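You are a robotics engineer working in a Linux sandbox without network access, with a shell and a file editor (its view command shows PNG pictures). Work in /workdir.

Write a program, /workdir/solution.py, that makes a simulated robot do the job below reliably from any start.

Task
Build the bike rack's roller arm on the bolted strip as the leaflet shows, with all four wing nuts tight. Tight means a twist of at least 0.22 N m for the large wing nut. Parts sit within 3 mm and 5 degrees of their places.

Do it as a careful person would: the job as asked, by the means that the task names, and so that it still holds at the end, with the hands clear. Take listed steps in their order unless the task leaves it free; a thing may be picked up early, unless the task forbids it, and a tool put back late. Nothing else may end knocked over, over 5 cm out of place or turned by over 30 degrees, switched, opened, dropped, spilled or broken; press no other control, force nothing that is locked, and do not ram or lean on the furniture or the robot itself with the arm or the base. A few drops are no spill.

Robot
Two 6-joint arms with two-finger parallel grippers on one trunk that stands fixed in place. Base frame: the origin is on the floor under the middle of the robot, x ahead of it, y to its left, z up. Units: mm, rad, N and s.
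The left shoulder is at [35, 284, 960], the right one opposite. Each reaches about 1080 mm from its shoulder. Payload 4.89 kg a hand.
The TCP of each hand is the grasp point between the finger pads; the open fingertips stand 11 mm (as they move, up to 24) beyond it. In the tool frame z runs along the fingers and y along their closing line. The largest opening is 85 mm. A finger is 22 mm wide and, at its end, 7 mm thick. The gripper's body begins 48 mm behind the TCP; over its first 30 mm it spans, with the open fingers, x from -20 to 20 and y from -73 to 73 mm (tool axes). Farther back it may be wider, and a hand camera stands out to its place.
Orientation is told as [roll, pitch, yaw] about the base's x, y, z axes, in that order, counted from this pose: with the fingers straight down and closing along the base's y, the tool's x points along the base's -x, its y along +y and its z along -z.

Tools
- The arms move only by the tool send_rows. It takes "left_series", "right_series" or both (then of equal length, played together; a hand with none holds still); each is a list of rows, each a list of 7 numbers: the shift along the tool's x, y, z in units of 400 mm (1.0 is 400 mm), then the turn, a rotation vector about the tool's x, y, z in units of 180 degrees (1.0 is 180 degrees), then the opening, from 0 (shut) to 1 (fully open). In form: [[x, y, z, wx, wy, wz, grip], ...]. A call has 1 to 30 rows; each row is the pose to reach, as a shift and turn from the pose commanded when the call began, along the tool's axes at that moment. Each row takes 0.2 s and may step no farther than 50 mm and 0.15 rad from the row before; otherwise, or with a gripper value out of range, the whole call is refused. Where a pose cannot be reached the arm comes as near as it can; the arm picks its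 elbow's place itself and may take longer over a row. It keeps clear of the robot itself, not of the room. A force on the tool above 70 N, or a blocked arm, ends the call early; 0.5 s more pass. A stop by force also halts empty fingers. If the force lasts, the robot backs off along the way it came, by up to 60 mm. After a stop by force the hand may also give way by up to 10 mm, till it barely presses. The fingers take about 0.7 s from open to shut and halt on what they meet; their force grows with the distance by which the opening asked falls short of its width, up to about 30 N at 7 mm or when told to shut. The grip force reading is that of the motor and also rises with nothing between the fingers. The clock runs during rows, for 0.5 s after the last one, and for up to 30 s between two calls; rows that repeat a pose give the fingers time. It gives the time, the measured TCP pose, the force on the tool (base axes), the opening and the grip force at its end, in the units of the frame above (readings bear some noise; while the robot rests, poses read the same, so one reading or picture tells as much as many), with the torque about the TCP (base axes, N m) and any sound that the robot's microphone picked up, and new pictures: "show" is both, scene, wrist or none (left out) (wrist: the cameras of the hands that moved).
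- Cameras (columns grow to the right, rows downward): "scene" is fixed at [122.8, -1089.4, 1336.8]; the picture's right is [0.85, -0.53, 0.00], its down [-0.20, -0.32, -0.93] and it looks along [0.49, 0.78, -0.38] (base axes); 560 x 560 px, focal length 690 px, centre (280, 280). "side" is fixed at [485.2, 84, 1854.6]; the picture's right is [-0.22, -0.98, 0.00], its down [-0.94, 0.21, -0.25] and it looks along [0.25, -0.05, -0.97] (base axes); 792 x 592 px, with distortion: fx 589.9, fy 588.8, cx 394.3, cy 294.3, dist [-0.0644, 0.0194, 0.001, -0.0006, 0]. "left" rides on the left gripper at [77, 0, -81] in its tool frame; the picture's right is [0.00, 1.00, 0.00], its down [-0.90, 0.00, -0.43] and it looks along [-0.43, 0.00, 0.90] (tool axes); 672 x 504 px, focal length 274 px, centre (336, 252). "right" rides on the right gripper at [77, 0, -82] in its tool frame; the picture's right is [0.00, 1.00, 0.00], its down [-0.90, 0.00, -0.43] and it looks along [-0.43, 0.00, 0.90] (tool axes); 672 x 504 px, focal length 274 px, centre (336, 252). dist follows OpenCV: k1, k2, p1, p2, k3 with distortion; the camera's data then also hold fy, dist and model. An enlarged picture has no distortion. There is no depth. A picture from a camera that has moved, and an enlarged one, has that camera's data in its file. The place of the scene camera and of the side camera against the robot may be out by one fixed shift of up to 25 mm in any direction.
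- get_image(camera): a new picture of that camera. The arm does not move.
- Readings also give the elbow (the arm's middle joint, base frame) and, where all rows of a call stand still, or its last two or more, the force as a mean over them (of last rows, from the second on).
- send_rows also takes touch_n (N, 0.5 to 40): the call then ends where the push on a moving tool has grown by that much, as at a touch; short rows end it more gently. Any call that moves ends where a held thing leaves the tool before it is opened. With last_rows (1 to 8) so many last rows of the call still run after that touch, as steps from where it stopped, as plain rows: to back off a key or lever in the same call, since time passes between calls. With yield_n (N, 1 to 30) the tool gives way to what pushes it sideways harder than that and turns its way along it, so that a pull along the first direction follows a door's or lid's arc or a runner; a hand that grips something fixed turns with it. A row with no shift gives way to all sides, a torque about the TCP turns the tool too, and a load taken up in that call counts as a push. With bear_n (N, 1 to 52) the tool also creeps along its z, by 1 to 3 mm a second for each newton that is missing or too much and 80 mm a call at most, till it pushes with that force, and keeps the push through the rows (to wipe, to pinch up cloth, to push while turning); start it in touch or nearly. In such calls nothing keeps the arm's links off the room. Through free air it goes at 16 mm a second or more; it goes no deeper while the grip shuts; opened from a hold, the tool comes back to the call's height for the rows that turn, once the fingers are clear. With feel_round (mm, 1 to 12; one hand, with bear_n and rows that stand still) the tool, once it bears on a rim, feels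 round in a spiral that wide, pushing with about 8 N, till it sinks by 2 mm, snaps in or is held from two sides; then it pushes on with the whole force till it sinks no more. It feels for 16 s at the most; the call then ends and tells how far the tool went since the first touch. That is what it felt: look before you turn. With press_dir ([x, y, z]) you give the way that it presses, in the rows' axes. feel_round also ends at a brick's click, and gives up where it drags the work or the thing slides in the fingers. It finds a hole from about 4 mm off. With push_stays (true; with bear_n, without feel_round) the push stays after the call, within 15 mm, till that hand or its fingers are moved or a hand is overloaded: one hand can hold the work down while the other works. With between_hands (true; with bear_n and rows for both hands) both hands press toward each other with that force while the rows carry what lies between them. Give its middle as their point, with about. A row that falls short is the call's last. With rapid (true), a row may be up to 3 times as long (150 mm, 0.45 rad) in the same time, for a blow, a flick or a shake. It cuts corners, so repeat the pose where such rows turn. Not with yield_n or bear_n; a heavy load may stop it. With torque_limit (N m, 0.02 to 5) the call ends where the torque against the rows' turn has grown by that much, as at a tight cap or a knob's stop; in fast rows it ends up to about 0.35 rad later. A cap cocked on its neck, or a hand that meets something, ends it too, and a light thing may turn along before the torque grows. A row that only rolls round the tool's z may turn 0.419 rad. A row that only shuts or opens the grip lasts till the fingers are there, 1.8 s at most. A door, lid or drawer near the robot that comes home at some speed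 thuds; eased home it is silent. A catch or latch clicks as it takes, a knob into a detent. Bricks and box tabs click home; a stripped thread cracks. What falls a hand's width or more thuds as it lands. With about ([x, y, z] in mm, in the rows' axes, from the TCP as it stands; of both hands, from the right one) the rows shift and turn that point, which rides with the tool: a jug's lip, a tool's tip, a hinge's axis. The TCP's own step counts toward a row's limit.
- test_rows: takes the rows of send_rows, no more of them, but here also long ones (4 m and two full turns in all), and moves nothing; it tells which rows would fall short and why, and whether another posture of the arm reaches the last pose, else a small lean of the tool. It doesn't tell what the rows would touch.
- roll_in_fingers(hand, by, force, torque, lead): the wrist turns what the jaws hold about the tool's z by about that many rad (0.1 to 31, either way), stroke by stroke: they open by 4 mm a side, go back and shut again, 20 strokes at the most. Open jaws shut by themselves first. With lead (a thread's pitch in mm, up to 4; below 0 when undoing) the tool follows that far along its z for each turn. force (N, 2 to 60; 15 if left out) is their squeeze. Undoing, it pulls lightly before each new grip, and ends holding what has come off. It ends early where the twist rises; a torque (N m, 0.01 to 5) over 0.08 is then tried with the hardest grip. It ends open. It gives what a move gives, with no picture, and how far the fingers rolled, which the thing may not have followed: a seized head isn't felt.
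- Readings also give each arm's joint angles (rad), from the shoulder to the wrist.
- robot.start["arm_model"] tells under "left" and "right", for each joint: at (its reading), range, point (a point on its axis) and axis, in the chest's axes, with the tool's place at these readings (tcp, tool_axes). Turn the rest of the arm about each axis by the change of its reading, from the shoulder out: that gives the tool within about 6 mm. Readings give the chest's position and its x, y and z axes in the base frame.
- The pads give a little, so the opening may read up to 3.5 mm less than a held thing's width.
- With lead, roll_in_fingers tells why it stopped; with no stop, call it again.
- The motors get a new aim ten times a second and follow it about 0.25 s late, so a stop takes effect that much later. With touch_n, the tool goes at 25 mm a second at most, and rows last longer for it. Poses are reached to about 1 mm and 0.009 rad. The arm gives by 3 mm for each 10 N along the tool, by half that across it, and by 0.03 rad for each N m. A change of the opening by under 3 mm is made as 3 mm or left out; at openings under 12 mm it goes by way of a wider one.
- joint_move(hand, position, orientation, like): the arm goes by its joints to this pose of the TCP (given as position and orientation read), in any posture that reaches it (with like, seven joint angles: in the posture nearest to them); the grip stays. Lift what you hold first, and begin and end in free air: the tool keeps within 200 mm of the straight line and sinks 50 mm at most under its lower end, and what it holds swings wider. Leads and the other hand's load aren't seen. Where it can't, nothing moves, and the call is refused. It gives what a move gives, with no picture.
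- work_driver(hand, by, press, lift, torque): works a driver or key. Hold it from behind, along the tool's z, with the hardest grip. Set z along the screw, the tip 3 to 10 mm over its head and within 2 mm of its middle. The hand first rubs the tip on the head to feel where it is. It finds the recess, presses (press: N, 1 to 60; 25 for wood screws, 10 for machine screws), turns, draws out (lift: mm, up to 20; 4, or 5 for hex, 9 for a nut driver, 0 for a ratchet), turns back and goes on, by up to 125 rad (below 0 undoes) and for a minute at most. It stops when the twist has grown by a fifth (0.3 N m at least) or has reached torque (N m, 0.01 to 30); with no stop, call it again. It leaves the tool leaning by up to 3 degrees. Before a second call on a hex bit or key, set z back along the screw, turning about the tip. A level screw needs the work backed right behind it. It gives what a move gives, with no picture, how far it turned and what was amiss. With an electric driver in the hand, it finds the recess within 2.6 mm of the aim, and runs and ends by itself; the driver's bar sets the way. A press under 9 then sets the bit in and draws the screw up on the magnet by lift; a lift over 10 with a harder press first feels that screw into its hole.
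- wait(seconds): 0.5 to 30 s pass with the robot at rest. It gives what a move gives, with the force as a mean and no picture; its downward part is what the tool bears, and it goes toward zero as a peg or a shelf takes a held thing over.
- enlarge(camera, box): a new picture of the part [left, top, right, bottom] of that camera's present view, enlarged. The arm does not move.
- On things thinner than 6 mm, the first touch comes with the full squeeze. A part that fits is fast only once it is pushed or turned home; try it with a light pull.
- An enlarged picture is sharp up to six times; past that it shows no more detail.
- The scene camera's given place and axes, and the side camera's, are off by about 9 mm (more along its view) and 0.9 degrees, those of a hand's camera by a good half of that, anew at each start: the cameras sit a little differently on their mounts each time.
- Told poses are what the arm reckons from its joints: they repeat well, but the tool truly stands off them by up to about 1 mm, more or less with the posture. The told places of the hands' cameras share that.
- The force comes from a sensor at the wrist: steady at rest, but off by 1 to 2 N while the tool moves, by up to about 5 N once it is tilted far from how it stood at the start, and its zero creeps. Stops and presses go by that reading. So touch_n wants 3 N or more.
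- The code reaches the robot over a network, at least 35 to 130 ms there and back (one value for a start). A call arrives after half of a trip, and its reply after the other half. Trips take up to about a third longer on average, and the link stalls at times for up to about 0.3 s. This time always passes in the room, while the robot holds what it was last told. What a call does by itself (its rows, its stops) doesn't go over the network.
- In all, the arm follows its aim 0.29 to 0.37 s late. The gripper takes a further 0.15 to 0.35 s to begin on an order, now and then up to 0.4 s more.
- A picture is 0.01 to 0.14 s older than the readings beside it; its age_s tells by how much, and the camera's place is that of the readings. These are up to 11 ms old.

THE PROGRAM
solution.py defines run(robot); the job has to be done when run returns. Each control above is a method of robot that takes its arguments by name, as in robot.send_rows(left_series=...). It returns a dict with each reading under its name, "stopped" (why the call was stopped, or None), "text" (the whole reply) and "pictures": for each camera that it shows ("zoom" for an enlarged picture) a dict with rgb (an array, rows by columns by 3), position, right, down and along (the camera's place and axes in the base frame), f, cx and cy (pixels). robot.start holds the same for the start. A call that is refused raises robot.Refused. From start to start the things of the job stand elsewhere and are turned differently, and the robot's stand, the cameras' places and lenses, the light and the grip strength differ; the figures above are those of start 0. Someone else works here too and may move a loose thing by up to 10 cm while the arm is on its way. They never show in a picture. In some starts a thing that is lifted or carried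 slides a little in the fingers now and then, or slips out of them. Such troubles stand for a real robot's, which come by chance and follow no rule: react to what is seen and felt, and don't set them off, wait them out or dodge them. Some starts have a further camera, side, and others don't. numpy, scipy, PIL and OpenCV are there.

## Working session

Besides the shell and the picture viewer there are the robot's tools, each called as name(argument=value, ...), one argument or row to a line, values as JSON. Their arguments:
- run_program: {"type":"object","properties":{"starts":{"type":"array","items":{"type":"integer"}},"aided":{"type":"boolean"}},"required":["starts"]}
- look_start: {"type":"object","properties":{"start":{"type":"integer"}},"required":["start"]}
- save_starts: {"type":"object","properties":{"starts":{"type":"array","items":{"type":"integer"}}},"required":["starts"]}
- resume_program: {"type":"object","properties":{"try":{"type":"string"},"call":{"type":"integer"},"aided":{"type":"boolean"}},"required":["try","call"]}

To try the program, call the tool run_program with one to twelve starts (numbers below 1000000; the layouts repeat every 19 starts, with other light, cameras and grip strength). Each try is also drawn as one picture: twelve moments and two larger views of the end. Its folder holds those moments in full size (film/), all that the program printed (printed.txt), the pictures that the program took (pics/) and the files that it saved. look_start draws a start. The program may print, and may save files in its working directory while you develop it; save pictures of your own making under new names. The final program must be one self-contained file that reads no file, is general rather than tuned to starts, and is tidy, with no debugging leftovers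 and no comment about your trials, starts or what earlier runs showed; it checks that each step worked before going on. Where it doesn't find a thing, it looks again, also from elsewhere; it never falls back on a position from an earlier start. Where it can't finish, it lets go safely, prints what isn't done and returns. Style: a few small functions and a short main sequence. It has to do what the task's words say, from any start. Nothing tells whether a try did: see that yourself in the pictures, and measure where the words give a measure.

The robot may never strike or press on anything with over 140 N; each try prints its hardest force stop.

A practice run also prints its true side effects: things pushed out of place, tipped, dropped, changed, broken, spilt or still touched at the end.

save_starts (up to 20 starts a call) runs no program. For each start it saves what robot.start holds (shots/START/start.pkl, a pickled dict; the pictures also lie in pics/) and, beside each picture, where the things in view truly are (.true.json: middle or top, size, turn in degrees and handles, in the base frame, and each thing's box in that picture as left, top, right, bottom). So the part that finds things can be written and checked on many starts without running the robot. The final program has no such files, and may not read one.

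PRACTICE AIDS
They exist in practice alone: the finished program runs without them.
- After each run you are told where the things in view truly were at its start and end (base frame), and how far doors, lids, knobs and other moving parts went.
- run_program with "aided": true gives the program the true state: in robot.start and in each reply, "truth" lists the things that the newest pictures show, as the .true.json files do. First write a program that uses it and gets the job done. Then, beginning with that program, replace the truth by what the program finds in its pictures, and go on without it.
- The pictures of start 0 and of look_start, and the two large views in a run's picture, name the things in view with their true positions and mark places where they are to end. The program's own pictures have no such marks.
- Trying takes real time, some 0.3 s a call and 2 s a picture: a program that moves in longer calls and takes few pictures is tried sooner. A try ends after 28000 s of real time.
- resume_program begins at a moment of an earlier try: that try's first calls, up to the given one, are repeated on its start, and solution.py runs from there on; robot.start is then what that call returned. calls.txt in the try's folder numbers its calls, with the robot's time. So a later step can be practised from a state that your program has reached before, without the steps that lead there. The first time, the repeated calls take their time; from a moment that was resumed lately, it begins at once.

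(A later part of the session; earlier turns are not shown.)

```bash
cd /workdir; cat src/3_parts.py src/4_arm.py
```

```text
# ---------------------------------------------------------------- the kit

BOLT_Y = (141.5, 45.0, -45.0, -141.5)  # along the strip
BOLT_TOP, COVER_TOP, BOARD, PITCH = 119.3, 107.0, 15.0, 1.25
NUT_ENTRY = 2.1  # how far a nut sinks over the tip of its bolt before the thread takes
HOLES = [(0, y) for y in BOLT_Y]
WING = [(7.7, 2.9), (12.9, 4.6), (19.7, 13.2), (19.7, 20.35), (15.85, 23.2), (11.6, 21.7), (6.5, 10.0)]
HALF_FORK = [(18.8, 66), (-30, 66), (-84.8, 54), (-84.8, 36), (-40, 28), (-22.4, 14)]


def disc(radius, height, hole, sides=40, bevel=0.0):
    return Shape().add(ring(radius, sides), 0, height, bevel=bevel).drill(hole, 0, height)


def wing_nut():
    shape = Shape(1.0).add(ring(8.25, 32), 0, 11.7, bevel=0.6).drill(4.2, 0, 11.7)
    for s in (1, -1):
        shape.add(WING, -2, 2, pose(R=np.c_[s * Y, Z, s * X]))
    return shape


def tyre_fork():
    half, prong = np.array(HALF_FORK), np.array([(-19, 66), *HALF_FORK[1:], (-19, 14)])
    outline = np.vstack([half, (-19.2, 0), half[::-1] * [1, -1]])
    pieces = [rectangle(19, 66), prong, prong[::-1] * [1, -1]]
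    return Shape(2.5).add(outline, 0, BOARD, pieces=pieces).drill(4.7, 0, BOARD, HOLES[1:3])


def bolted_strip():
    shape = Shape(3.0).add(rectangle(19, 166.5), 0, BOARD)
    shape.edges = shape.edges[(shape.edges[:, 2] > BOARD - 1) | (abs(shape.edges[:, 1]) < 135)]
    for place in HOLES:
        shape.add(ring(4, 12, place), BOLT_TOP - 21.6, BOLT_TOP - 1.5)
    return shape


@lru_cache(None)
def bolt_tips(ys):
    shape = Shape(1.0).drill(3, BOLT_TOP, BOLT_TOP, [(0, y) for y in ys])
    for y in ys:
        shape.add(ring(4, 24, (0, y)), BOLT_TOP - 21.6, BOLT_TOP - 1.5)
    return shape


@lru_cache(None)
def bolt_in_cover(y, washer):
    """A bolt's tip with the cover around it, and with or without its washer."""
    shape = Shape(3.0).add(rectangle(19, 166.5), COVER_TOP - BOARD, COVER_TOP)
    shape.edges = shape.edges[abs(shape.edges[:, 1] - y) < 40]
    shape.step, top = 1.0, COVER_TOP + 3 * washer
    if washer:
        shape.add(ring(11.4, 40, (0, y)), COVER_TOP, top)
    shape.drill(5.05 if washer else 4.7, top, top, [(0, y)]).drill(3, BOLT_TOP, BOLT_TOP, [(0, y)])
    return shape.add(ring(4, 24, (0, y)), top, BOLT_TOP - 1.5)


SHAPE = dict(flange=disc(24.9, 8, 4.65, bevel=0.5), roller=disc(16.95, 60, 5.6, bevel=0.1),
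             spacer=disc(20.05, 31, 4.6, sides=8), washer=disc(11.4, 3, 5.05, bevel=0.1),
             cover=Shape(3.0).add(rectangle(19, 166.5), 0, BOARD).drill(4.7, 0, BOARD, HOLES),
             fork=tyre_fork(), nut=wing_nut())
STRIP, BOARDS = bolted_strip(), ("fork", "cover")
BOLTS = [prism(ring(4, 12, place), BOARD, BOLT_TOP) for place in HOLES]
SPINS = dict(flange=24, roller=24, washer=24, spacer=8, nut=2, cover=2, fork=1)  # like poses about the hole

# The leaflet's steps: the part, the places along the strip, the height of the seat.
# The inner nuts come first, because the cover rests on the spacers.
OUTER, INNER = BOLT_Y[::3], BOLT_Y[1:3]
LEAFLET = [("flange", OUTER, 15), ("roller", OUTER, 23), ("flange", OUTER, 83), ("spacer", INNER, 15),
           ("fork", [0], 46), ("spacer", INNER, 61), ("cover", [0], 92), ("washer", BOLT_Y, 107),
           ("nut", INNER + OUTER, 110)]

# The mat and what is fixed to it, about the middle of the strip.
BENCH_HEIGHT = 750.0  # a first guess for the search
MAT_X, MAT_Y, TABLE, LEAFLET_FOOT, WALL = (-185, 135), (-460, 460), -12.0, 140, 260
DOOR = (150, 540)  # beyond this corner the door's handle stands out
CARD = prism([(LEAFLET_FOOT - 2, TABLE), (WALL, TABLE), (WALL, 290), (244, 290)], -228, 228).at(spin(X, 90))  # the leaflet
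MAT_SIDES = [box((x, x + 0.1), MAT_Y, (TABLE, 0)) for x in MAT_X] + [box(MAT_X, (y, y + 0.1), (TABLE, 0)) for y in MAT_Y]
PEGS = [(0, -235 - 55 * k) for k in range(4)]
RESTS = [("cover", (100, 0, 12)), ("fork", (104, 330, 12))] + [("washer", (*peg, 12)) for peg in PEGS]
FIXTURES = ([box((-32, 32), (s * 135, s * 179), (0, 12)) for s in (1, -1)]
            + [box((73, 127), (s * 81, s * 99), (0, 12)) for s in (1, -1)]
            + [box((17, 124), (330 + s * 36, 330 + s * 54), (0, 12)) for s in (1, -1)]
            + [prism(ring(r, 12, peg), 0, top) for peg in PEGS for r, top in ((9, 12), (2.7, 20))])


@lru_cache(None)
def symmetries(kind):
    """The moves of a part that leave it looking the same."""
    height = 2 * SHAPE[kind].centre[2]
    flips = [np.eye(4)] + [pose(height * Z, turn(X, 180))] * (kind != "nut")
    return np.array([flip @ spin(Z, 360 * k / SPINS[kind]) for flip in flips for k in range(SPINS[kind])])


# ---------------------------------------------------------------- the arms

FULL_OPENING = 85.0
DOWN = np.diag([-1.0, 1.0, -1.0])  # the tool's axes at roll, pitch and yaw zero
STRETCH_MARGIN = 5.0               # how far short of straight the arm stays
TWIST_LIMIT = 170.0                # the last joint's range, less a margin
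PAD_EDGES = [((-10.5, 0, -30), (-10.5, 0, -5)), ((-6, 0, -0.2), (6, 0, -0.2)), ((11, 1.75, -35), (11, 1.75, -6)),
             ((11, 6.8, -12), (11, 6.8, -6)), ((10, 1.5, -1.75), (10, 6, -1.75)), ((11, 1.5, -37.25), (11, 6, -37.25))]


class Mishap(Exception):
    """A step did not go as planned."""


class Slip(Mishap):
    """The held part has left the fingers."""


def fingertip(opening):
    """How far the fingertips stand beyond the TCP."""
    return 24.3 - 57 * (1 - np.cos(np.arcsin((opening / 2 - 5.9) / 57)))


def hand_boxes(opening):
    """Pads, fingers, links, body and camera, each as its x, y and z ranges in the tool's frame."""
    y, tip = opening / 2, fingertip(opening)
    finger = [((-11, 11), (y, y + 7.5), (tip - 38, tip)), ((-8, 8), (y + 7, y + 14), (tip - 44, tip - 6)),
              ((-15, 15), (y, y + 32), (-48, tip - 43)), ((-20, 20), (0, y / 2 + 51), (-66, -48)),
              ((-20, 20), (0, 71), (-102, -66))]
    body = [((-38, 38), (-38, 38), (-180, -102)), ((-54, -29), (-18, 18), (-120, -82)),
            ((65, 97), (-16, 16), (-115, -83)), ((37, 70), (-8, 8), (-128, -105))]
    return [(xs, sorted(np.multiply(ys, s)), zs) for xs, ys, zs in finger for s in (1, -1)] + body


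@lru_cache(64)
def hand_points(opening, shut):
    """Points all over the hand as it shuts from one opening to the other."""
    points = []
    for ranges in hand_boxes(opening) + hand_boxes(shut)[:2]:
        grid = np.stack(np.meshgrid(*(np.linspace(a, b, int((b - a) / 10) + 2) for a, b in ranges)), -1).reshape(-1, 3)
        points.append(grid[((grid == grid.min(0)) | (grid == grid.max(0))).any(1)])
    return np.vstack(points)


def told_axes(picture):
    return Rotation.from_matrix(np.c_[picture["right"], picture["down"], picture["along"]]).as_matrix()


class Arm:
    """One arm with its gripper and camera."""

    def __init__(self, robot, side):
        self.robot, self.side, self.asked = robot, side, FULL_OPENING
        self.shift = np.zeros(3)  # from this arm's readings to the frame that both arms share
        self.load = self.held = self.grasp = None  # the part in hand, its pose in the tool's frame, the grasp
        self.read(robot.start)
        self.measure_links(robot.start["arm_model"][side], robot.start["chest position"])
        self.calibrate(robot.start["pictures"][side])
        self.home = pose([400, 520 * np.sign(self.shoulder[1]), 1080], DOWN)  # clear of the bench and the other arm

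    def measure_links(self, model, chest):
        points, axes = np.array(model["point"]), np.array(model["axis"])
        self.shoulder, self.offset = points[0] + chest, (points[6] - points[0]) @ axes[1]
        links = np.diff(points[[0, 3, 4]], axis=0)
        self.length = norm(links - np.outer(links @ axes[1], axes[1]), axis=1).sum()
        self.wrist = abs((points[6] - points[5]) @ axes[5])
        self.hand = norm(np.cross(model["tcp"] - points[5], axes[5]))

    def calibrate(self, picture):
        """Find the camera's true place on the hand from where it sees the finger pads."""
        self.told_eye = inv(self.T) @ pose(picture["position"], told_axes(picture))
        self.lens, pads = View(picture, self.told_eye), Shape(1.0)
        for s in (1, -1):
            for a, b in (np.array(PAD_EDGES) + [0, self.width / 2, fingertip(self.width)]) * [1, s, 1]:
                pads.edge(a, b, X, X)
        guesses = [pose(z * Z, turn(Z, a)) for z in range(-18, 19, 3) for a in (-1.5, 0, 1.5)]
        T, self.calibration = best_fit(pads, guesses, self.lens, 16, [4, 4, 6, 2, 2, 2], 6)
        self.eye = inv(T) @ self.told_eye

    def read(self, reply):
        R = Rotation.from_euler("xyz", reply[self.side + "_orientation"]).as_matrix() @ DOWN
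        self.T = pose(reply[self.side + "_position"] + self.shift, R)
        self.width = reply[self.side + "_grip_width"]
        self.force, self.moment = (np.array(reply[self.side + name]) for name in ("_wrist_force", "_moment"))

    def carried(self):
        """Points of the held part, in the tool's frame."""
        return apply(self.held, self.load.shape.points) if self.load else np.zeros((0, 3))

    # Reach. These take a pose of the tool, or a stack of them.

    def joints(self, T):
        """The places of the three wrist joints, and the direction of the last joint's zero."""
        centre = T[..., :3, 3] - self.hand * T[..., :3, 2]
        x, y, _ = np.moveaxis(centre - self.shoulder, -1, 0)
        plane = np.arctan2(y, x) - np.arcsin(np.clip(self.offset / np.hypot(x, y), -1, 1))
        across = np.stack([-np.sin(plane), np.cos(plane), 0 * plane], -1)
        zero = unit(np.cross(T[..., :3, 2], across))
        bend = centre - self.wrist * zero
        return np.stack([centre, bend, bend - self.offset * across], -2), zero

    def twist(self, T):
        zero = self.joints(T)[1]
        return np.degrees(np.arctan2(-(zero * T[..., :3, 1]).sum(-1), -(zero * T[..., :3, 0]).sum(-1)))

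    def spare_reach(self, T):
        return self.length - STRETCH_MARGIN - norm(self.joints(T)[0][..., 2, :] - self.shoulder, axis=-1)

    def twisted(self, T, twist):
        return T @ spin(Z, self.twist(T) - twist)

    def drawn_in(self, T):
        """The pose, drawn toward the shoulder as far as the reach demands."""
        for _ in range(20):
            if self.spare_reach(T) >= -1:
                break
            T = shifted(T, unit((self.shoulder - T[:3, 3]) * [1, 1, 0]) * -self.spare_reach(T))
        return T

    def headroom(self, relief, T, opening, shut, margin):
        """How far the arm could sink from this pose before it came within margin of something."""
        joints = self.joints(T)[0]
        forearm = joints[2] + np.outer([0.1, 0.2, 0.3], self.shoulder - joints[2])
        return min(relief.headroom(apply(T, hand_points(round(opening), round(shut))), margin),
                   relief.headroom(np.vstack([joints, forearm]), 56) - 62)

    # Motion. These give why the arm stopped early, or None.

    def send(self, rows, **options):
        """Play rows of shift (mm), rotation vector (rad) and opening (mm)."""
        rows = np.array(rows, float) / [400, 400, 400, np.pi, np.pi, np.pi, FULL_OPENING]
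        try:
            reply = self.robot.send_rows(**{self.side + "_series": rows.tolist()}, **options)
        except self.robot.Refused as refusal:
            raise Mishap(refusal) from None
        self.read(reply)
        if self.load and (self.width < 0.5 * self.grasp.width or "left the tool" in (reply["stopped"] or "")):
            lost, self.load = self.load, None
            lost.T = self.T @ self.held
            raise Slip(f"the {lost.kind} left the fingers")
        return reply["stopped"]

    def between(self, A, B, step):
        """Poses from A to B that ease in and out and keep the last joint within its range."""
        tilt, a, b = rotvec(swing(A[:3, 2], B[:3, 2])), self.twist(A), self.twist(B)
        n = int(1.5 * norm(B[:3, 3] - A[:3, 3]) / step) + 1
        while True:
            s = np.arange(1, n + 1) / n
            poses = [self.drawn_in(self.twisted(pose(A[:3, 3] + k * (B - A)[:3, 3], turn(k * tilt) @ A[:3, :3]),
                                                a + k * (b - a))) for k in s * s * (3 - 2 * s)]
            worst = max(map(angle_between, [A] + poses, poses))
            if worst < 7.8:
                return poses
            n = int(n * worst / 7.5) + 1

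    def follow(self, poses, **options):
        start = self.T
        while poses:
            steps = [inv(start) @ T for T in poses[:len(poses) // 2 if 30 < len(poses) <= 60 else 30]]
            rows = [[*D[:3, 3], *rotvec(D[:3, :3]), self.asked] for D in steps]
            rows = list(itertools.takewhile(lambda row: norm(row[3:6]) < 2.8, rows))
            stopped = self.send(rows, **options)
            if stopped:
                return stopped
            start, poses = poses[len(rows) - 1], poses[len(rows):]
        return None

    def move(self, *targets, step=42.0):
        """Move through free air. A long way may end a little off, which a second move makes up for."""
        for way in (targets, targets[-1:]):
            poses = [self.T]
            for T in way:
                if T is way[-1] or norm((T - poses[-1])[:3, 3]) > 3 or angle_between(T, poses[-1]) > 1:
                    poses += self.between(poses[-1], T, step)
            if stopped := self.follow(poses[1:] + poses[-1:]):
                raise Mishap(stopped)
            if norm((self.T - poses[-1])[:3, 3]) < 10:
                return
        raise Mishap("the arm fell short")

    def feel(self, *legs, touch=6.0):
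        """Move straight along the legs, each a target and the length of a row, till the tool touches."""
        poses = [self.T]
        for T, step in legs:
            start = poses[-1]
            n = int(max(norm((T - start)[:3, 3]) / step, angle_between(start, T) / 3)) + 1
            D = inv(start) @ T
            poses += [start @ pose(k / n * D[:3, 3], turn(k / n * rotvec(D[:3, :3]))) for k in range(1, n + 1)]
        return self.follow(poses[1:], touch_n=touch)

    def settle(self, T, within):
        for _ in range(3):
            if norm((T - self.T)[:3, 3]) < within and angle_between(self.T, T) < 0.5 * within:
                break
            self.move(T)

    def grip(self, opening):
        self.asked = float(np.clip(opening, 0, FULL_OPENING))
        self.send([[0, 0, 0, 0, 0, 0, self.asked]] * 2)

    def take(self, part):
        """Shut the fingers on a part; they must stop at the width of the grasp."""
        opening = self.asked
        self.grip(0)
        if not -4 < self.width - self.grasp.width < 2.5:
            self.grip(opening)
            raise Mishap(f"the fingers missed the {part.kind}")
        self.load = part

    def let_go(self, opening):
        self.load = None
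        self.grip(opening)

    # Pictures.

    def fingers(self, T):
        return [box(*ranges).at(T) for ranges in hand_boxes(self.width)[:6]]

    def sight(self, T):
        """What the camera would have in view from a pose of the tool."""
        return self.lens.behind(self.fingers(T), T @ self.eye)

    def view(self, picture):
        tool = pose(self.T[:3, 3], told_axes(picture) @ self.told_eye[:3, :3].T)
        return View(picture, tool @ self.eye, self.fingers(tool))

    def enlarge(self, low, high):
        return self.robot.enlarge(camera=self.side, box=np.rint([*low, *high]).astype(int).tolist())["pictures"]["zoom"]

    def look(self, points, border):
        """A picture that is enlarged to show the points with a border (mm) around them."""
        uv = self.sight(self.T).project(np.vstack([points + border * d for d in (X, -X, Y, -Y)]))
        low, high, whole = uv.min(0).clip(0, self.lens.size), uv.max(0).clip(0, self.lens.size), self.lens.size
        half = whole * np.clip(((high - low) / whole).max(), 0.2, 1) / 2
        middle = np.clip((low + high) / 2, half, whole - half)
        return self.view(self.enlarge(middle - half, middle + half))

    def look_wide(self):
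        """A sharp picture of all that lies clear of the fingers, put together from four enlarged ones."""
        size = np.array([4, 3]) * min(round(0.195 * self.lens.f), self.lens.size[0] // 8)
        corner = np.array([self.lens.size[0] // 2 - size[0], 0])
        tiles = [self.enlarge(corner + size * at, corner + size * at + size) for at in ((0, 0), (1, 0), (0, 1), (1, 1))]
        a, b, c, d = (np.asarray(tile["rgb"], np.float32)[..., :3] + 1 for tile in tiles)
        top, bottom = (np.hstack([l, r * np.median(l[:, -2:] / r[:, :2], (0, 1))]) for l, r in ((a, b), (c, d)))
        rgb = np.vstack([top, bottom * np.median(top[-2:] / bottom[:2], (0, 1))])
        return self.view(dict(tiles[0], rgb=rgb))
```

```bash
cd /workdir; cat src/5_bench.py src/6_find.py
```

```text
# ---------------------------------------------------------------- the bench and what lies on it

@dataclass(eq=False)
class Part:
    kind: str
    T: np.ndarray
    share: float = 0.6  # how well the last picture bore it out
    moves: int = 0      # how often it was set down elsewhere
    misses: list = field(default_factory=list)  # the tool's poses in which taking it went wrong

    @property
    def shape(self):
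        return SHAPE[self.kind]

    @property
    def centre(self):
        return apply(self.T, self.shape.centre)

    @property
    def points(self):
        return apply(self.T, self.shape.points)


SEATS = [Part(kind, pose([0, y, z])) for kind, ys, z in LEAFLET for y in ys]  # in the strip's frame


class Relief:
    """A height map of the bench with the given solids on it."""
    CELL, XS, YS = 2.0, np.arange(-340, 340, 2.0), np.arange(-760, 760, 2.0)

    def __init__(self, frame, solids):
        self.frame, self.grown = frame, {}
        x, y = np.meshgrid(self.XS, self.YS, indexing="ij")
        self.top = np.where((MAT_X[0] <= x) & (x <= MAT_X[1]) & (abs(y) <= MAT_Y[1]), 0, TABLE).astype(np.float32)
        leaflet = (x > LEAFLET_FOOT) & (abs(y) < 225)
        self.top[leaflet] = np.minimum(TABLE + (x[leaflet] - LEAFLET_FOOT) * 2.75, 280)
        self.top[(x > WALL) | ((x > DOOR[0]) & (y > DOOR[1]))] = 2000
        for solid in solids:
            corners = apply(inv(frame), solid.corners)
            outline, cover = cv2.convexHull(self.cells(corners, 16)[:, ::-1].copy()), np.zeros(self.top.shape, np.uint8)
            cv2.fillConvexPoly(cover, outline, 1, shift=4)
            np.maximum(self.top, corners[:, 2].max(), out=self.top, where=cover > 0)

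    def cells(self, points, fine=1):
        cells = (points[..., :2] - [self.XS[0], self.YS[0]]) / self.CELL
        return np.rint(cells.clip(0, np.array(self.top.shape) - 1) * fine).astype(np.int32)

    def headroom(self, points, margin=0):
        """The least height of the points over whatever lies under them or within margin to the side."""
        n = 2 * round(margin / self.CELL) + 1
        if n not in self.grown:
            self.grown[n] = (cv2.dilate if n > 0 else cv2.erode)(self.top, np.ones((abs(n), abs(n)), np.uint8))
        points = apply(inv(self.frame), points)
        cells = self.cells(points)
        return (points[..., 2] - self.grown[n][cells[..., 0], cells[..., 1]]).min(-1)

    def rested(self, shape, T, eye):
        """The pose, moved along the line of sight till the shape rests on the bench."""
        ray = apply(T, shape.centre) - eye
        return shifted(T, -self.headroom(apply(T, shape.points)) * ray / ray[2])


class Bench:
    """What is known of the bench: its level frame, the loose strip, the parts and other things."""

    def __init__(self, frame, arms):
        self.frame, self.strip, self.arms = frame, frame, arms
        self.loose, self.mounted, self.clutter = [Part(kind, frame @ pose(p)) for kind, p in RESTS], [], []
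        self.screwed = []   # for each nut on its bolt, the arm that turned it and the tool's last pose
        self.phantoms = []  # places where a close look showed no part after all

    def lacks(self, kind):
        known = sum(part.kind == kind and part.share > SURE for part in self.loose + self.mounted)
        return known < sum(seat.kind == kind for seat in SEATS)

    def note(self, part):
        """Enter a part in the list, in place of whatever was thought to lie there."""
        self.loose = [old for old in self.loose if old.kind != part.kind or norm(old.centre - part.centre) > 14] + [part]
        self.clutter = [thing for thing in self.clutter if norm((thing.centre - part.centre)[:2]) > 35]

    def things(self, without=None):
        """The solids of all parts, which hide what lies behind them."""
        loose = [solid for part in self.loose if part is not without for solid in part.shape.at(part.T)]
        return loose + [solid for part in self.mounted for solid in part.shape.at(self.strip @ part.T)]

    def bolts(self):
        return [bolt.at(self.strip) for bolt in BOLTS]

    def fixtures(self):
        return [f.at(self.frame) for f in FIXTURES] + [STRIP.solids[0].at(self.strip)] + self.bolts()

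    def relief(self, without=None, finished=False, under=np.inf):
        """The bench's heights as they are, or with the whole roller arm built, or only of what reaches under a height."""
        to_come = [solid for seat in SEATS * finished for solid in seat.shape.at(self.strip @ seat.T)]
        solids = self.fixtures() + self.things(without) + self.clutter + to_come
        return Relief(self.frame, [solid for solid in solids if solid.corners[:, 2].min() < under])

    def ground(self, height=-np.inf):
        """What loose parts may rest on: the low fixtures, and the fork and the cover where they lie under that height."""
        boards = [solid for part in self.loose if part.kind in BOARDS for solid in part.shape.at(part.T)]
        boards += [solid for part in self.mounted if part.kind in BOARDS for solid in part.shape.at(self.strip @ part.T)]
        low = [f.at(self.frame) for f in FIXTURES + STRIP.solids[:1] if f.corners[:, 2].max() <= BOARD]
        return Relief(self.frame, low + [solid for solid in boards if solid.corners[:, 2].max() < height + 6])


# ---------------------------------------------------------------- finding parts

SEEN, SURE = 0.45, 0.58  # shares of a part's edges that a picture bears out
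STEADY, LOOSE = [3, 3, 0.7, 1, 1, 10], [3, 3, 2, 8, 8, 10]  # slack for a part that lies flat, or anyhow
# The directions in a part that may point up when it lies on its side.
SIDES = dict(roller=[X], spacer=[X], nut=[X, turn(Z, 18.5) @ X, turn(Z, -18.5) @ X, turn(Y, 27.5) @ X])


@lru_cache(None)
def attitudes(kind, anyhow):
    """The ways a kind of part may be turned: as it rests on the flat, or anyhow."""
    step = dict(spacer=11.25, nut=15, fork=4, cover=1.5).get(kind, 360)
    spins = np.arange(0, 360 / SPINS[kind] if step < 360 else 1, step)
    if kind in BOARDS:
        return [turn(Z, a) for a in spins]
    if anyhow:
        return [turn(Z, a) @ turn(Y, tilt) @ turn(Z, b) for tilt in range(10, dict(nut=180, washer=60).get(kind, 91), 16)
                for a in np.linspace(0, 360, round(22 * np.sin(np.radians(tilt))) + 2)[1:] for b in spins]
    return [turn(Z, a) for a in spins] + [turn(Z, a) @ swing(up, Z) for up in SIDES.get(kind, ())
                                          for a in range(0, 360 if kind == "nut" else 180, 10)]


def guesses_at(bench, kind, eye, spot, anyhow):
    """Poses in which a part resting on the bench would be seen in front of the spot."""
    shape, ground = SHAPE[kind], bench.ground(spot[2] - 10 * (kind in BOARDS))
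    anchors = [(*hole, BOARD) for hole in dict(fork=HOLES[1:3], cover=HOLES).get(kind, [])] or [shape.centre]
    return [ground.rested(shape, pose(spot - R @ anchor, R), eye) for R in attitudes(kind, anyhow) for anchor in anchors]


def rests_near(part):
    """The poses in which the part could rest on the flat with about its present heading, the nearest first."""
    poses = []
    for up in [Z, *SIDES.get(part.kind, ())]:
        ups = (part.T @ symmetries(part.kind))[:, :3, :3] @ up
        poses.append(pose(part.centre, swing(ups[ups[:, 2].argmax()], Z)) @ pose(-part.centre) @ part.T)
    return sorted(poses, key=partial(angle_between, part.T))


def refit(bench, part, view, radius):
    """Fit a loose part anew within radius of where it was; gives the pose and its share."""
    shape, view = part.shape, view.behind(bench.things(part) + bench.bolts())
    yaws = dict(spacer=(0, -12, 12), nut=(0, -12, 12), fork=(0, -4, 4), cover=(0, -1.5, 1.5)).get(part.kind, (0,))
    starts = [part.T] + [T for T in rests_near(part) if 5 < angle_between(T, part.T) < 42]
    guesses = [pose(part.centre) @ spin(Z, a) @ pose(-part.centre) @ T for a in yaws for T in starts]
    T, share = best_fit(shape, guesses, view, radius, LOOSE, 2 + len(starts), least=0.4, all_round=True)
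    flat = rests_near(Part(part.kind, T))[0]
    if angle_between(flat, T) < 14:
        flat = bench.ground(apply(T, shape.points)[:, 2].min()).rested(shape, flat, view.T[:3, 3])
        flat, its_share = fit(shape, flat, view, STEADY, least=0.4, all_round=True)
        if its_share > 0.75 * share:
            return flat, its_share
    return T, share


def identify(bench, view, spot, kinds, thorough):
    """The part that is seen in front of a spot of the mat's plane, or None."""
    astray = abs(apply(inv(bench.frame), spot)[1]) > MAT_Y[1] + 55  # among things that are no part of the kit
    best, most = None, SURE + 0.1 if astray else SEEN
    for anyhow in (False, True)[:1 + (thorough and not astray)]:
        for kind in kinds:
            if anyhow and most > SURE and kind != best.kind:
                continue
            guesses = guesses_at(bench, kind, view.T[:3, 3], spot, anyhow)
            radius, slack = dict(flange=28, roller=34, spacer=24, nut=24).get(kind, 14), LOOSE if anyhow else STEADY
            T, share = best_fit(SHAPE[kind], guesses, view, radius, slack, 4 + 8 * anyhow, least=0.8, all_round=True)
            if share - 0.05 * anyhow > most:
                best, most = Part(kind, T, share), share
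    return best


class EdgeMap:
    """The edges on the bench that nothing known accounts for, seen from above."""
    XS, YS = np.arange(-228, 245, 1.0), np.arange(-640, 500, 1.0)

    def __init__(self, view, frame):
        self.frame, self.eye = frame, apply(inv(frame), view.T[:3, 3])
        top, seen = view.top_view(np.log(cv2.GaussianBlur(view.light, (0, 0), 1) + 0.004), frame, self.XS, self.YS)
        g = (cv2.Sobel(top, cv2.CV_32F, 1, 0) + 1j * cv2.Sobel(top, cv2.CV_32F, 0, 1)) / 8
        energy = (abs(g) ** 2).mean(2) + 1e-9
        self.direction = (g * g).mean(2) / energy
        self.strength = np.clip((np.sqrt(energy) - 0.1) / 0.15, 0, 1) * seen
        self.erase([CARD.at(frame)])
        self.erase([side.at(frame) for side in MAT_SIDES], 5)

    def erase(self, solids, pen=10):
        for solid in solids:
            rays = apply(inv(self.frame), solid.corners) - self.eye
            flat = self.eye + rays * (self.eye[2] / np.maximum(-rays[:, 2:], 20))
            blot(self.strength, flat[:, 1::-1] - [self.YS[0], self.XS[0]], pen)

    def busiest(self):
        """The spot with the most edges of all directions around it, and their amount."""
        def near(values):
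            return cv2.GaussianBlur(cv2.resize(values, None, fx=1 / 3, fy=1 / 3, interpolation=cv2.INTER_AREA), (0, 0), 3.5)

        aligned = self.strength * self.direction
        amount = near(self.strength) - np.hypot(near(aligned.real.copy()), near(aligned.imag.copy()))
        i, j = np.unravel_index(amount.argmax(), amount.shape)
        return apply(self.frame, [self.XS[3 * i + 1], self.YS[3 * j + 1], 0]), amount[i, j]


def take_stock(bench, view):
    """Bring the list of loose parts, and of other things in the way, up to date with a view."""
    for part in list(bench.loose):
        if view.behind(bench.things(part)).screened(part.points).mean() < 0.4:
            found = Part(part.kind, *refit(bench, part, view, 5))
            if found.share < SEEN:
                bench.loose.remove(part)
            elif found.share > part.share or norm(found.centre - part.centre) > 3:
                part.T, part.share = found.T, found.share
    bench.clutter = [thing for thing in bench.clutter if view.screened(thing.centre[None])[0]]
    edges, ground = EdgeMap(view, bench.frame), bench.ground()
    edges.erase(bench.fixtures() + bench.things() + view.screens)
    for _ in range(30):
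        spot, amount = edges.busiest()
        if amount < 0.045:
            break
        kinds = [kind for kind in SHAPE if bench.lacks(kind)]
        uneven = ground.headroom(spot[None], 36) < ground.headroom(spot[None], -36) - 5
        part = identify(bench, view.behind(bench.things()), spot, kinds, uneven)
        unknown = prism(ring(16, 12), 0, 45).at(pose(spot))
        if part:
            part.T, part.share = refit(bench, part, view, 2)
            bench.loose.append(part)
        else:
            bench.clutter.append(unknown)
        edges.erase(part.shape.at(part.T) if part else [unknown])


def fallen_on_bolts(bench, view, kind):
    """Parts of a kind fitted to the places where they would rest if they had fallen onto a bolt."""
    for seat in SEATS[len(bench.mounted):]:
        if seat.kind == kind:
            T = shifted(bench.strip @ seat.T, (BOLT_TOP - NUT_ENTRY - seat.T[2, 3]) * (kind == "nut") * Z)
            guesses = [T @ spin(Z, a) for a in range(0, 180 if kind == "nut" else 45 if kind == "spacer" else 1, 15)]
            yield Part(kind, *best_fit(seat.shape, guesses, view, 3, [1, 1, 0.7, 1, 1, 8], least=0.6, all_round=True))


def search_odd_places(bench, view, kind):
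    """Look for a missing part on the boards, on and at the bolts and pegs, and anyhow where something unknown was seen."""
    ground, clear = bench.ground(np.inf), view.behind(bench.things())
    tops = apply(bench.frame, [(x, y, 0) for x in range(-75, 126, 25) for y in range(-400, 401, 25)])
    spots = [(spot, False) for spot in tops[ground.headroom(tops[:, None]) < 1 - BOARD]]
    spots += [(spot, True) for spot in apply(bench.frame, [(*place, 0) for place in HOLES + PEGS])]
    spots = [(spot - ground.headroom(spot[None]) * Z, anyhow) for spot, anyhow in spots]
    spots += [(thing.corners[:12].mean(0), True) for thing in bench.clutter]
    found = [identify(bench, clear, spot, [kind], anyhow) for spot, anyhow in spots
             if not clear.screened(spot[None] + 4 * Z)[0]] + list(fallen_on_bolts(bench, clear, kind))
    known = bench.phantoms + [part.centre for part in bench.loose if part.share > SURE]
    known += [apply(bench.strip, seat.centre) for seat in bench.mounted if seat.kind == kind]
    found = [part for part in filter(None, found) if all(norm(part.centre - place) > 7 for place in known)]
    part = max(found, key=lambda part: part.share, default=None)
    if part and part.share > SURE - 0.03:
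        bench.note(part)


def rough_bench(view):
    """The bench's frame from the pattern of strip, cleats and cover on the mat, and how well it matches."""
    red = np.log(view.tone[..., 0] ** 2 / view.tone[..., 1])
    x, y = np.meshgrid(np.arange(-60, 119, 3.0), np.arange(-225, 226, 3.0), indexing="ij")
    pattern = ((abs(abs(x - 50) - 50) < 20) & (abs(y) < 167)) | ((abs(x) < 32) & (abs(abs(y) - 160) < 21))
    xs, ys, matches = np.arange(-360, 420, 3.0), np.arange(-600, 600, 3.0), []
    grain = np.random.default_rng(0).uniform(0, 0.02, (len(xs), len(ys))).astype(np.float32)
    for yaw in np.arange(-24, 25, 1.5):
        frame = pose([750, 0, BENCH_HEIGHT + 20], turn(Z, yaw))
        top, seen = view.top_view(red, frame, xs, ys)
        top = np.where(seen, top, np.median(top[seen])) + grain
        match = cv2.matchTemplate(top, pattern.astype(np.float32), cv2.TM_CCOEFF_NORMED)
        i, j = np.unravel_index(match.argmax(), match.shape)
        matches.append((frame @ pose([xs[i] - x[0, 0], ys[j] - y[0, 0], -20]), match.max()))
    return max(matches, key=lambda entry: entry[1])


def exact_bench(view, rough):
    """The bench's level frame, from the edges of the strip, its bolts and the cover."""
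    shape = bolted_strip().add(rectangle(19, 166.5, (100, 0)), 12, 27).drill(4.7, 12, 27, np.add(HOLES, (100, 0)))
    guesses = [rough @ pose(z * Z, turn(Z, a)) for a in (-1.5, 0, 1.5) for z in range(-24, 25, 6)]
    T, share = best_fit(shape, guesses, view, 24, [4, 4, 8, 0.15, 0.15, 1.5], 6)
    return levelled(T), share
```

```bash
cd /workdir; cat src/7_plan.py
```

```text
# ---------------------------------------------------------------- choosing grasps

BLOCKED = np.inf
CLEARANCE = 0.5  # of the fingertips over the mat

ENDWISE = [np.c_[-way * Y, way * Z, -X] for way in (1, -1)]  # axes of a tool that shuts along a part's hole
WING_SPAN, WING_TIPS = 39.8, [[(x, y, z) for x in (-2, 2) for z in (14, 19.5)] for y in (19.7, -19.7)]


@dataclass(eq=False)
class Grasp:
    T: np.ndarray        # the tool's pose in the part's frame
    contact: np.ndarray  # the point between the pads, in the part's frame
    width: float
    cost: float = 0.0
    mounts: bool = True  # whether the part can go onto its bolt in this grasp
    lands: bool = False  # whether a fingertip must touch down to reach the part
    play: float = 14.0   # by how much the fingers open wider than the part, where there is room


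@dataclass
class Plan:
    """How an arm takes a part, and whether it goes to its seat or is first set down in one of the goal poses."""
    cost: float = BLOCKED
    part: Part = None
    arm: Arm = None
    grasp: Grasp = None
    tool: np.ndarray = None
    opening: float = FULL_OPENING
    goals: np.ndarray = None


def cheapest(plans):
    return min(plans, key=lambda plan: plan.cost, default=Plan())


def grasp_of(width, contact, depth, lean, azimuth=0, **more):
    """A grasp that leans about its closing line, with the pads' lowest corner depth below the contact."""
    sin, cos = abs(np.sin(np.radians(lean))), np.cos(np.radians(lean))
    aside = min(abs(lean) / 25, 1) * max(0, 11 - depth)
    on_pad = [-np.sign(lean) * aside, 0, fingertip(width) - (depth - (11 - aside) * sin) / cos]
    R = turn(Z, azimuth) @ turn(Y, lean) @ DOWN
    return Grasp(pose(contact - R @ on_pad, R), np.array(contact, float), width, **more)


def pinch_of(width, contact, R, past, cost):
    """A grasp that serves only to move a part; the fingertips reach so far past the contact."""
    return Grasp(pose(contact - (fingertip(width) - past) * R[:, 2], R), np.array(contact, float), width, cost, False)


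def fallen_grasps(width, height):
    """Grasps for a round part that is on its side or leans: across its middle, or by its two faces."""
    return ([pinch_of(width, height / 2 * Z, turn(Y, lean) @ DOWN, 6, 20) for lean in (-90, -75, -60, 60, 75, 90)]
            + [pinch_of(height, (width / 2 - 6, 0, height / 2), R, 6, 50) for R in ENDWISE])


@lru_cache(None)
def grasps(kind):
    leans = (0, -15, 15, -30, 30, -45, 45)
    if kind in BOARDS:
        width, x = dict(fork=(40.3, -1.3), cover=(38, 0))[kind]
        return [grasp_of(width, (x, 0, 7.5), depth, lean, azimuth, cost=cost) for depth, cost in ((12, 0), (6, 30))
                for lean in (0, -8, 8, -16, 16, -24, 24, -32, 32, -42, 42) for azimuth in (90, -90)]
    if kind == "nut":
        return ([grasp_of(16.5, 8 * Z, 4.5, lean, 90, mounts=not lean) for lean in leans[:5]]
                + [pinch_of(11.7, (5.8, 0, 5.85), R, 2.5, 10) for R in ENDWISE])
    if kind == "washer":
        return ([grasp_of(24, 1.5 * Z, 4.5, lean) for lean in leans[:5]]
                + [grasp_of(24, 2.2 * Z, 1.4, lean, cost=40, lands=True, play=7) for lean in leans[:5]]
                + fallen_grasps(24, 3))
    width, height, level, depth = dict(flange=(50, 8, 5.6, 4), roller=(34.5, 60, 45, 15), spacer=(37, 31, 24, 9))[kind]
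    return [grasp_of(width, level * Z, depth, lean) for lean in leans] + fallen_grasps(width, height)


def by_wings(part, relief, way, lean, aside, lag):
    """A grasp of a nut's wing tips that reaches as low as it can and follows their slope to within lag."""
    (x, y, z), contact = way * part.T[:3, 1], 16.8 * Z
    slope = np.degrees(np.arcsin(np.clip(z, -1, 1)))
    roll = np.clip(slope - np.clip(slope, -lag, lag), -40, 40)
    tool = pose(apply(part.T, contact), turn(Z, np.degrees(np.arctan2(-x, y))) @ turn(X, roll))
    tool = tool @ grasp_of(WING_SPAN, 0 * Z, 10, lean).T @ pose(aside * X)
    lacking = max(0, CLEARANCE - relief.headroom(apply(tool, hand_points(WING_SPAN + 10, WING_SPAN))))
    tool = tool @ pose(lacking / tool[2, 2] * Z)
    on_pads = apply(inv(tool) @ part.T, WING_TIPS)
    overlap = np.minimum(fingertip(WING_SPAN) - on_pads[..., 2], 11 - abs(on_pads[..., 0])).max(1).min()
    shallow = max(0, 4 - overlap)
    cost = 3 * shallow ** 2 + 10 * max(0, abs(slope - roll) - 4) + 0.06 * lean ** 2 + abs(aside)
    holds = overlap > 0 and abs(slope - roll) < 14
    return Grasp(inv(part.T) @ tool, contact, WING_SPAN, cost if holds else BLOCKED, False, lacking * shallow > 0)


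def wing_grasps(part, relief):
    return [min((by_wings(part, relief, way, lean, aside, lag) for aside in (0, -4, 4, -8, 8) for lag in (4, 8, 13)),
                key=lambda grasp: grasp.cost) for lean in (0, -12, 12, -24, 24) for way in (1, -1) if part.kind == "nut"]


def strain(arm, tools, rise, twist=0.0):
    """What speaks against each of the tool's poses, from which it must be able to rise so far."""
    spare = np.minimum(arm.spare_reach(tools), arm.spare_reach(shifted(tools, rise * Z)))
    turned, tilt = arm.twist(tools), np.degrees(np.arccos(np.clip(-tools[:, 2, 2], -1, 1)))
    cost = (0.25 * tilt + 0.008 * tilt ** 2 + 0.05 * abs(turned - twist) + 0.6 * (12 - spare).clip(0)
            + 0.05 * (-100 * tools[:, 2, 0]).clip(0) ** 1.5)  # a low camera sees badly
    far = tools[:, 1, 3] * np.sign(arm.shoulder[1]) < -330
    return np.where((spare < 0) | (abs(turned) > TWIST_LIMIT - 4) | (tilt > 75) | far, BLOCKED, cost)


def doubts(part, tools):
    """What speaks against each of the tool's poses because one like it has missed the part."""
    return sum(100 * (abs(tools[:, :3, 1] @ T[:3, 1]) > 0.9) * (tools[:, :3, 2] @ T[:3, 2] > 0.85) for T in part.misses)


def best_pose(arm, grasp, tools, costs, relief, short=1.5, per_mm=10.0):
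    """The cheapest of the tool's poses with room for the hand, which may stop up to short above the pose."""
    best = Plan()
    for i in np.argsort(costs):
        if costs[i] + grasp.cost >= best.cost:
            break
        for play, margin, extra in ((14, 6, 0), (10, 2, 15), (6, 0, 70)):
            opening = min(grasp.width + min(play, grasp.play), FULL_OPENING)
            lacking = max(0, CLEARANCE - arm.headroom(relief, tools[i], opening, grasp.width, margin))
            cost = costs[i] + grasp.cost + extra + per_mm * lacking
            if lacking <= short and cost < best.cost:
                best = Plan(cost, None, arm, grasp, shifted(tools[i], lacking * Z), opening)
    return best


def best_pick(arm, grasp, part, relief):
    """The pads may meet the part a little askew."""
    askew = (0, 3, 6, 10, 14) if part.kind in BOARDS else (0, 7, 12) if tilt_of(part.T) > 3 else (0,)
    angles, alike = np.unique([askew, np.negative(askew)]), symmetries(part.kind)
    across = unit(np.cross(grasp.T[:3, 1], Z)) if grasp.mounts else grasp.T[:3, 0]
    rolled = np.array([pose(grasp.contact) @ spin(across, a) @ pose(-grasp.contact) @ grasp.T for a in angles])
    tools = (part.T @ alike[:, None] @ rolled).reshape(-1, 4, 4)
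    costs = strain(arm, tools, 20) + doubts(part, tools) + np.tile(2 * abs(angles), len(alike))
    return best_pose(arm, grasp, tools, costs, relief, 1.5 if grasp.mounts else 0.6)


def all_picks(bench, part, relief):
    plans = [best_pick(arm, grasp, part, relief) for arm in bench.arms for grasp in grasps(part.kind)]
    for grasp, arm in itertools.product(wing_grasps(part, relief), bench.arms):
        tools = (part.T @ grasp.T)[None]
        plans.append(best_pose(arm, grasp, tools, strain(arm, tools, 20) + doubts(part, tools), relief, 0.6))
    return sorted((plan for plan in plans if plan.cost < BLOCKED), key=lambda plan: plan.cost)


def best_place(arm, grasp, held, goals, relief, short=7):
    """Where the tool sets a part down in one of the goal poses, or lets it go up to short above."""
    tools = goals @ inv(held)
    return best_pose(arm, grasp, tools, strain(arm, tools, 15), relief, short, 8)


def best_mount(bench, arm, grasp, held, seat, relief):
    """Where the tool lets go of a part on its bolts."""
    alike = turns(24) if seat.kind == "nut" else symmetries(seat.kind)
    tools, height = bench.strip @ seat.T @ alike @ inv(held), BOLT_TOP - seat.T[2, 3]
    costs = strain(arm, tools, height + 4, 160 if seat.kind == "nut" else 0)
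    if seat.kind == "nut":
        costs[arm.twist(tools) < 140] = BLOCKED
    return best_pose(arm, grasp, tools, costs, relief, max(height - 7, 0), 0.4)


@lru_cache(None)
def turns(n):
    return np.array([spin(Z, 360 * k / n) for k in range(n)])


def cramped(relief, spots):
    """What speaks against each of these spots on the mat as a place for a part that is to be taken again."""
    x, y, _ = apply(inv(relief.frame), spots).T
    inside = (MAT_X[0] + 30 < x) & (x < MAT_X[1] - 25) & (abs(y) < MAT_Y[1] - 50)
    tests = ((32, 1), (44, 1), (44, 14), (60, 14), (90, 40))  # how far around, and from what height on, things count
    return np.where(inside, sum(11 * (relief.headroom(spots[:, None], far) < -height) for far, height in tests), BLOCKED)


def free_spots(bench, part, near):
    """Places on the mat that will stay free, each with its cost; the roomy ones and those near a point come first."""
    relief = bench.relief(part, finished=True)
    spots = apply(bench.frame, [(x, y, 0) for x in range(MAT_X[0] + 35, MAT_X[1] - 30, 22)
                                for y in range(MAT_Y[0] + 60, MAT_Y[1] - 55, 25)])
    spots = spots[relief.headroom(spots[:, None], 32) > -1]
    costs, chosen = 0.1 * norm(spots - near, axis=1) + cramped(relief, spots), []
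    for i in np.argsort(costs):
        if len(chosen) < 8 and all(norm(spots[i] - other) > 60 for other, _ in chosen):
            chosen.append((spots[i], costs[i]))
    return chosen


@lru_cache(None)
def resting_turns(kind):
    """Sets of attitudes to set a part down in, the best first.

    It may be let go at a slant, from which it rights itself; or else on its side, or about to fall on it."""
    if kind == "nut":
        wings_to_robot = [spin(Z, 180 + a) for a in range(-60, 61, 20)]
        return [[S @ spin(Y, tilt) @ flip for tilt in tilts for S in headings for flip in symmetries("nut")]
                for tilts, headings in (((0, 24), turns(24)), ((90,), wings_to_robot), ((120,), wings_to_robot))]
    slants = dict(flange=(25, 45), washer=(25, 45), spacer=(30, 90), roller=(12, 90)).get(kind, ())
    return [turns(24)] + [[S @ spin(Y, tilt) for tilt in (slant, -slant) for S in turns(24)] for slant in slants]


def resting_at(shape, attitude, spot):
    return shifted(attitude, spot - apply(attitude, shape.centre) * [1, 1, 0] - apply(attitude, shape.points)[:, 2].min() * Z)


def plan_direct(bench, part, seat, relief):
    """The best way to take a part straight to its seat."""
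    plans = []
    for arm, grasp in itertools.product(bench.arms, grasps(part.kind)):
        mount = best_mount(bench, arm, grasp, inv(grasp.T), seat, relief) if grasp.mounts else Plan()
        if mount.cost < cheapest(plans).cost:
            plans.append(best_pick(arm, grasp, part, relief))
            plans[-1].cost, plans[-1].part = plans[-1].cost + mount.cost, part
    return cheapest(plans)


def plan_relay(bench, part, seat, relief):
    """The best way to set a part down elsewhere, so that it gets nearer to going onto its seat."""
    near = (part.centre + 2 * apply(bench.strip, seat.T[:3, 3] if seat else np.zeros(3))) / 3
    spots, picks = free_spots(bench, part, near), all_picks(bench, part, relief)
    best = Plan()
    for (rank, attitudes_there), (spot, extra) in itertools.product(enumerate(resting_turns(part.kind)), spots):
        goals = np.array([resting_at(part.shape, T, spot) for T in attitudes_there])
        extra += 50 + rank * (170 + 150 * part.moves)
        if seat and rank == 0:
            extra += plan_direct(bench, Part(part.kind, goals[0]), seat, relief).cost
        for pick in itertools.takewhile(lambda pick: pick.cost + extra < best.cost, picks):
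            cost = pick.cost + extra + best_place(pick.arm, pick.grasp, inv(pick.grasp.T), goals, relief).cost
            best = cheapest([best, replace(pick, cost=cost, part=part, goals=goals)])
    return best


def plan_shove(bench, part):
    """The best way to push a part out into the open with shut fingers; its goal is the tool's last pose."""
    foot, top = part.points[:, 2].min(), part.points[:, 2].max()
    relief, low = bench.relief(part), bench.relief(part, under=top + 2)
    leans = [np.eye(4)] + [spin([*axis, 0], lean) for lean in (9, 22, 38) for axis in ring(1, 8)]
    tools = np.array([lean @ S @ pose(fingertip(0) * Z, DOWN) for lean in leans for S in turns(12)])
    tools[:, 2, 3] += foot + 1.2 - apply(tools, hand_points(0, 0))[..., 2].min(1)
    below, best = np.r_[part.centre[:2], 0], Plan()
    for way, length in itertools.product(np.c_[ring(1, 20), np.zeros(20)], (45, 85, 130, 190)):
        steps = np.linspace(0, length, max(9, length // 14))[:, None] * way
        extra = 0.1 * length + 3 * cramped(relief, below + steps[-1:] + bench.frame[2, 3] * Z)[0]
        if extra >= best.cost or low.headroom(np.vstack(part.points + steps[2:, None]), -4) < -1.5:
            continue
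        starts = shifted(tools, below + (((part.points - below) @ way).min() - 17) * way)
        for arm in bench.arms:
            costs = np.maximum(strain(arm, starts, 20), strain(arm, shifted(starts, steps[-1]), 20))
            costs += extra + doubts(part, starts)
            for i in itertools.takewhile(lambda i: costs[i] < best.cost, np.argsort(costs)):
                if all(arm.headroom(relief, shifted(starts[i], step), 0, 0, 2) > 0 for step in steps):
                    best = Plan(costs[i], part, arm, None, starts[i], 0, shifted(starts[i], steps[-1]))
    return best


def plan_among(bench, parts, seat):
    """The best next move with one of these parts toward filling a seat."""
    best = Plan()
    for planner, good_enough in ((plan_direct, 90), (plan_relay, BLOCKED)):
        for part in parts:
            plan = planner(bench, part, seat, bench.relief(part))
            plan.cost += 20 * len(part.misses) + 20 * part.moves + 600 * max(0, SURE - part.share)
            best = cheapest([best, plan])
        if best.cost < good_enough:
            return best
    return cheapest(plan_shove(bench, part) for part in parts if part.kind not in BOARDS and part.share > SURE)


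def plan_for(bench, seat):
    """The best next move toward filling a seat. A part that lies on the roller arm, or in its way, comes first."""
    parts = [part for part in bench.loose if part.kind == seat.kind]
    strays = [part for part in parts if len(part.misses) < 4 and part.share > SURE
              and bench.relief(part, True).headroom(part.points * [1, 1, 0] + bench.frame[2, 3] * Z) < -40]
    plan = plan_among(bench, strays, seat)
    return plan if plan.part else plan_among(bench, parts, seat)


def plan_clearing(bench):
    """A move for a part that the growing roller arm would shut in; it has no part if there is none."""
    for part in bench.loose:
        x, y, _ = apply(inv(bench.frame), part.centre)
        near = part.kind in ("spacer", "nut") and abs(x + 20) < 110 and abs(y) < 300
        if near and part.share > SURE and len(part.misses) + part.moves < 2:
            now, later = (cheapest(all_picks(bench, part, bench.relief(part, finished))) for finished in (False, True))
            if later.cost > min(now.cost + 25, 100) and (plan := plan_relay(bench, part, None, bench.relief(part))).part:
                return plan
    return Plan()
```

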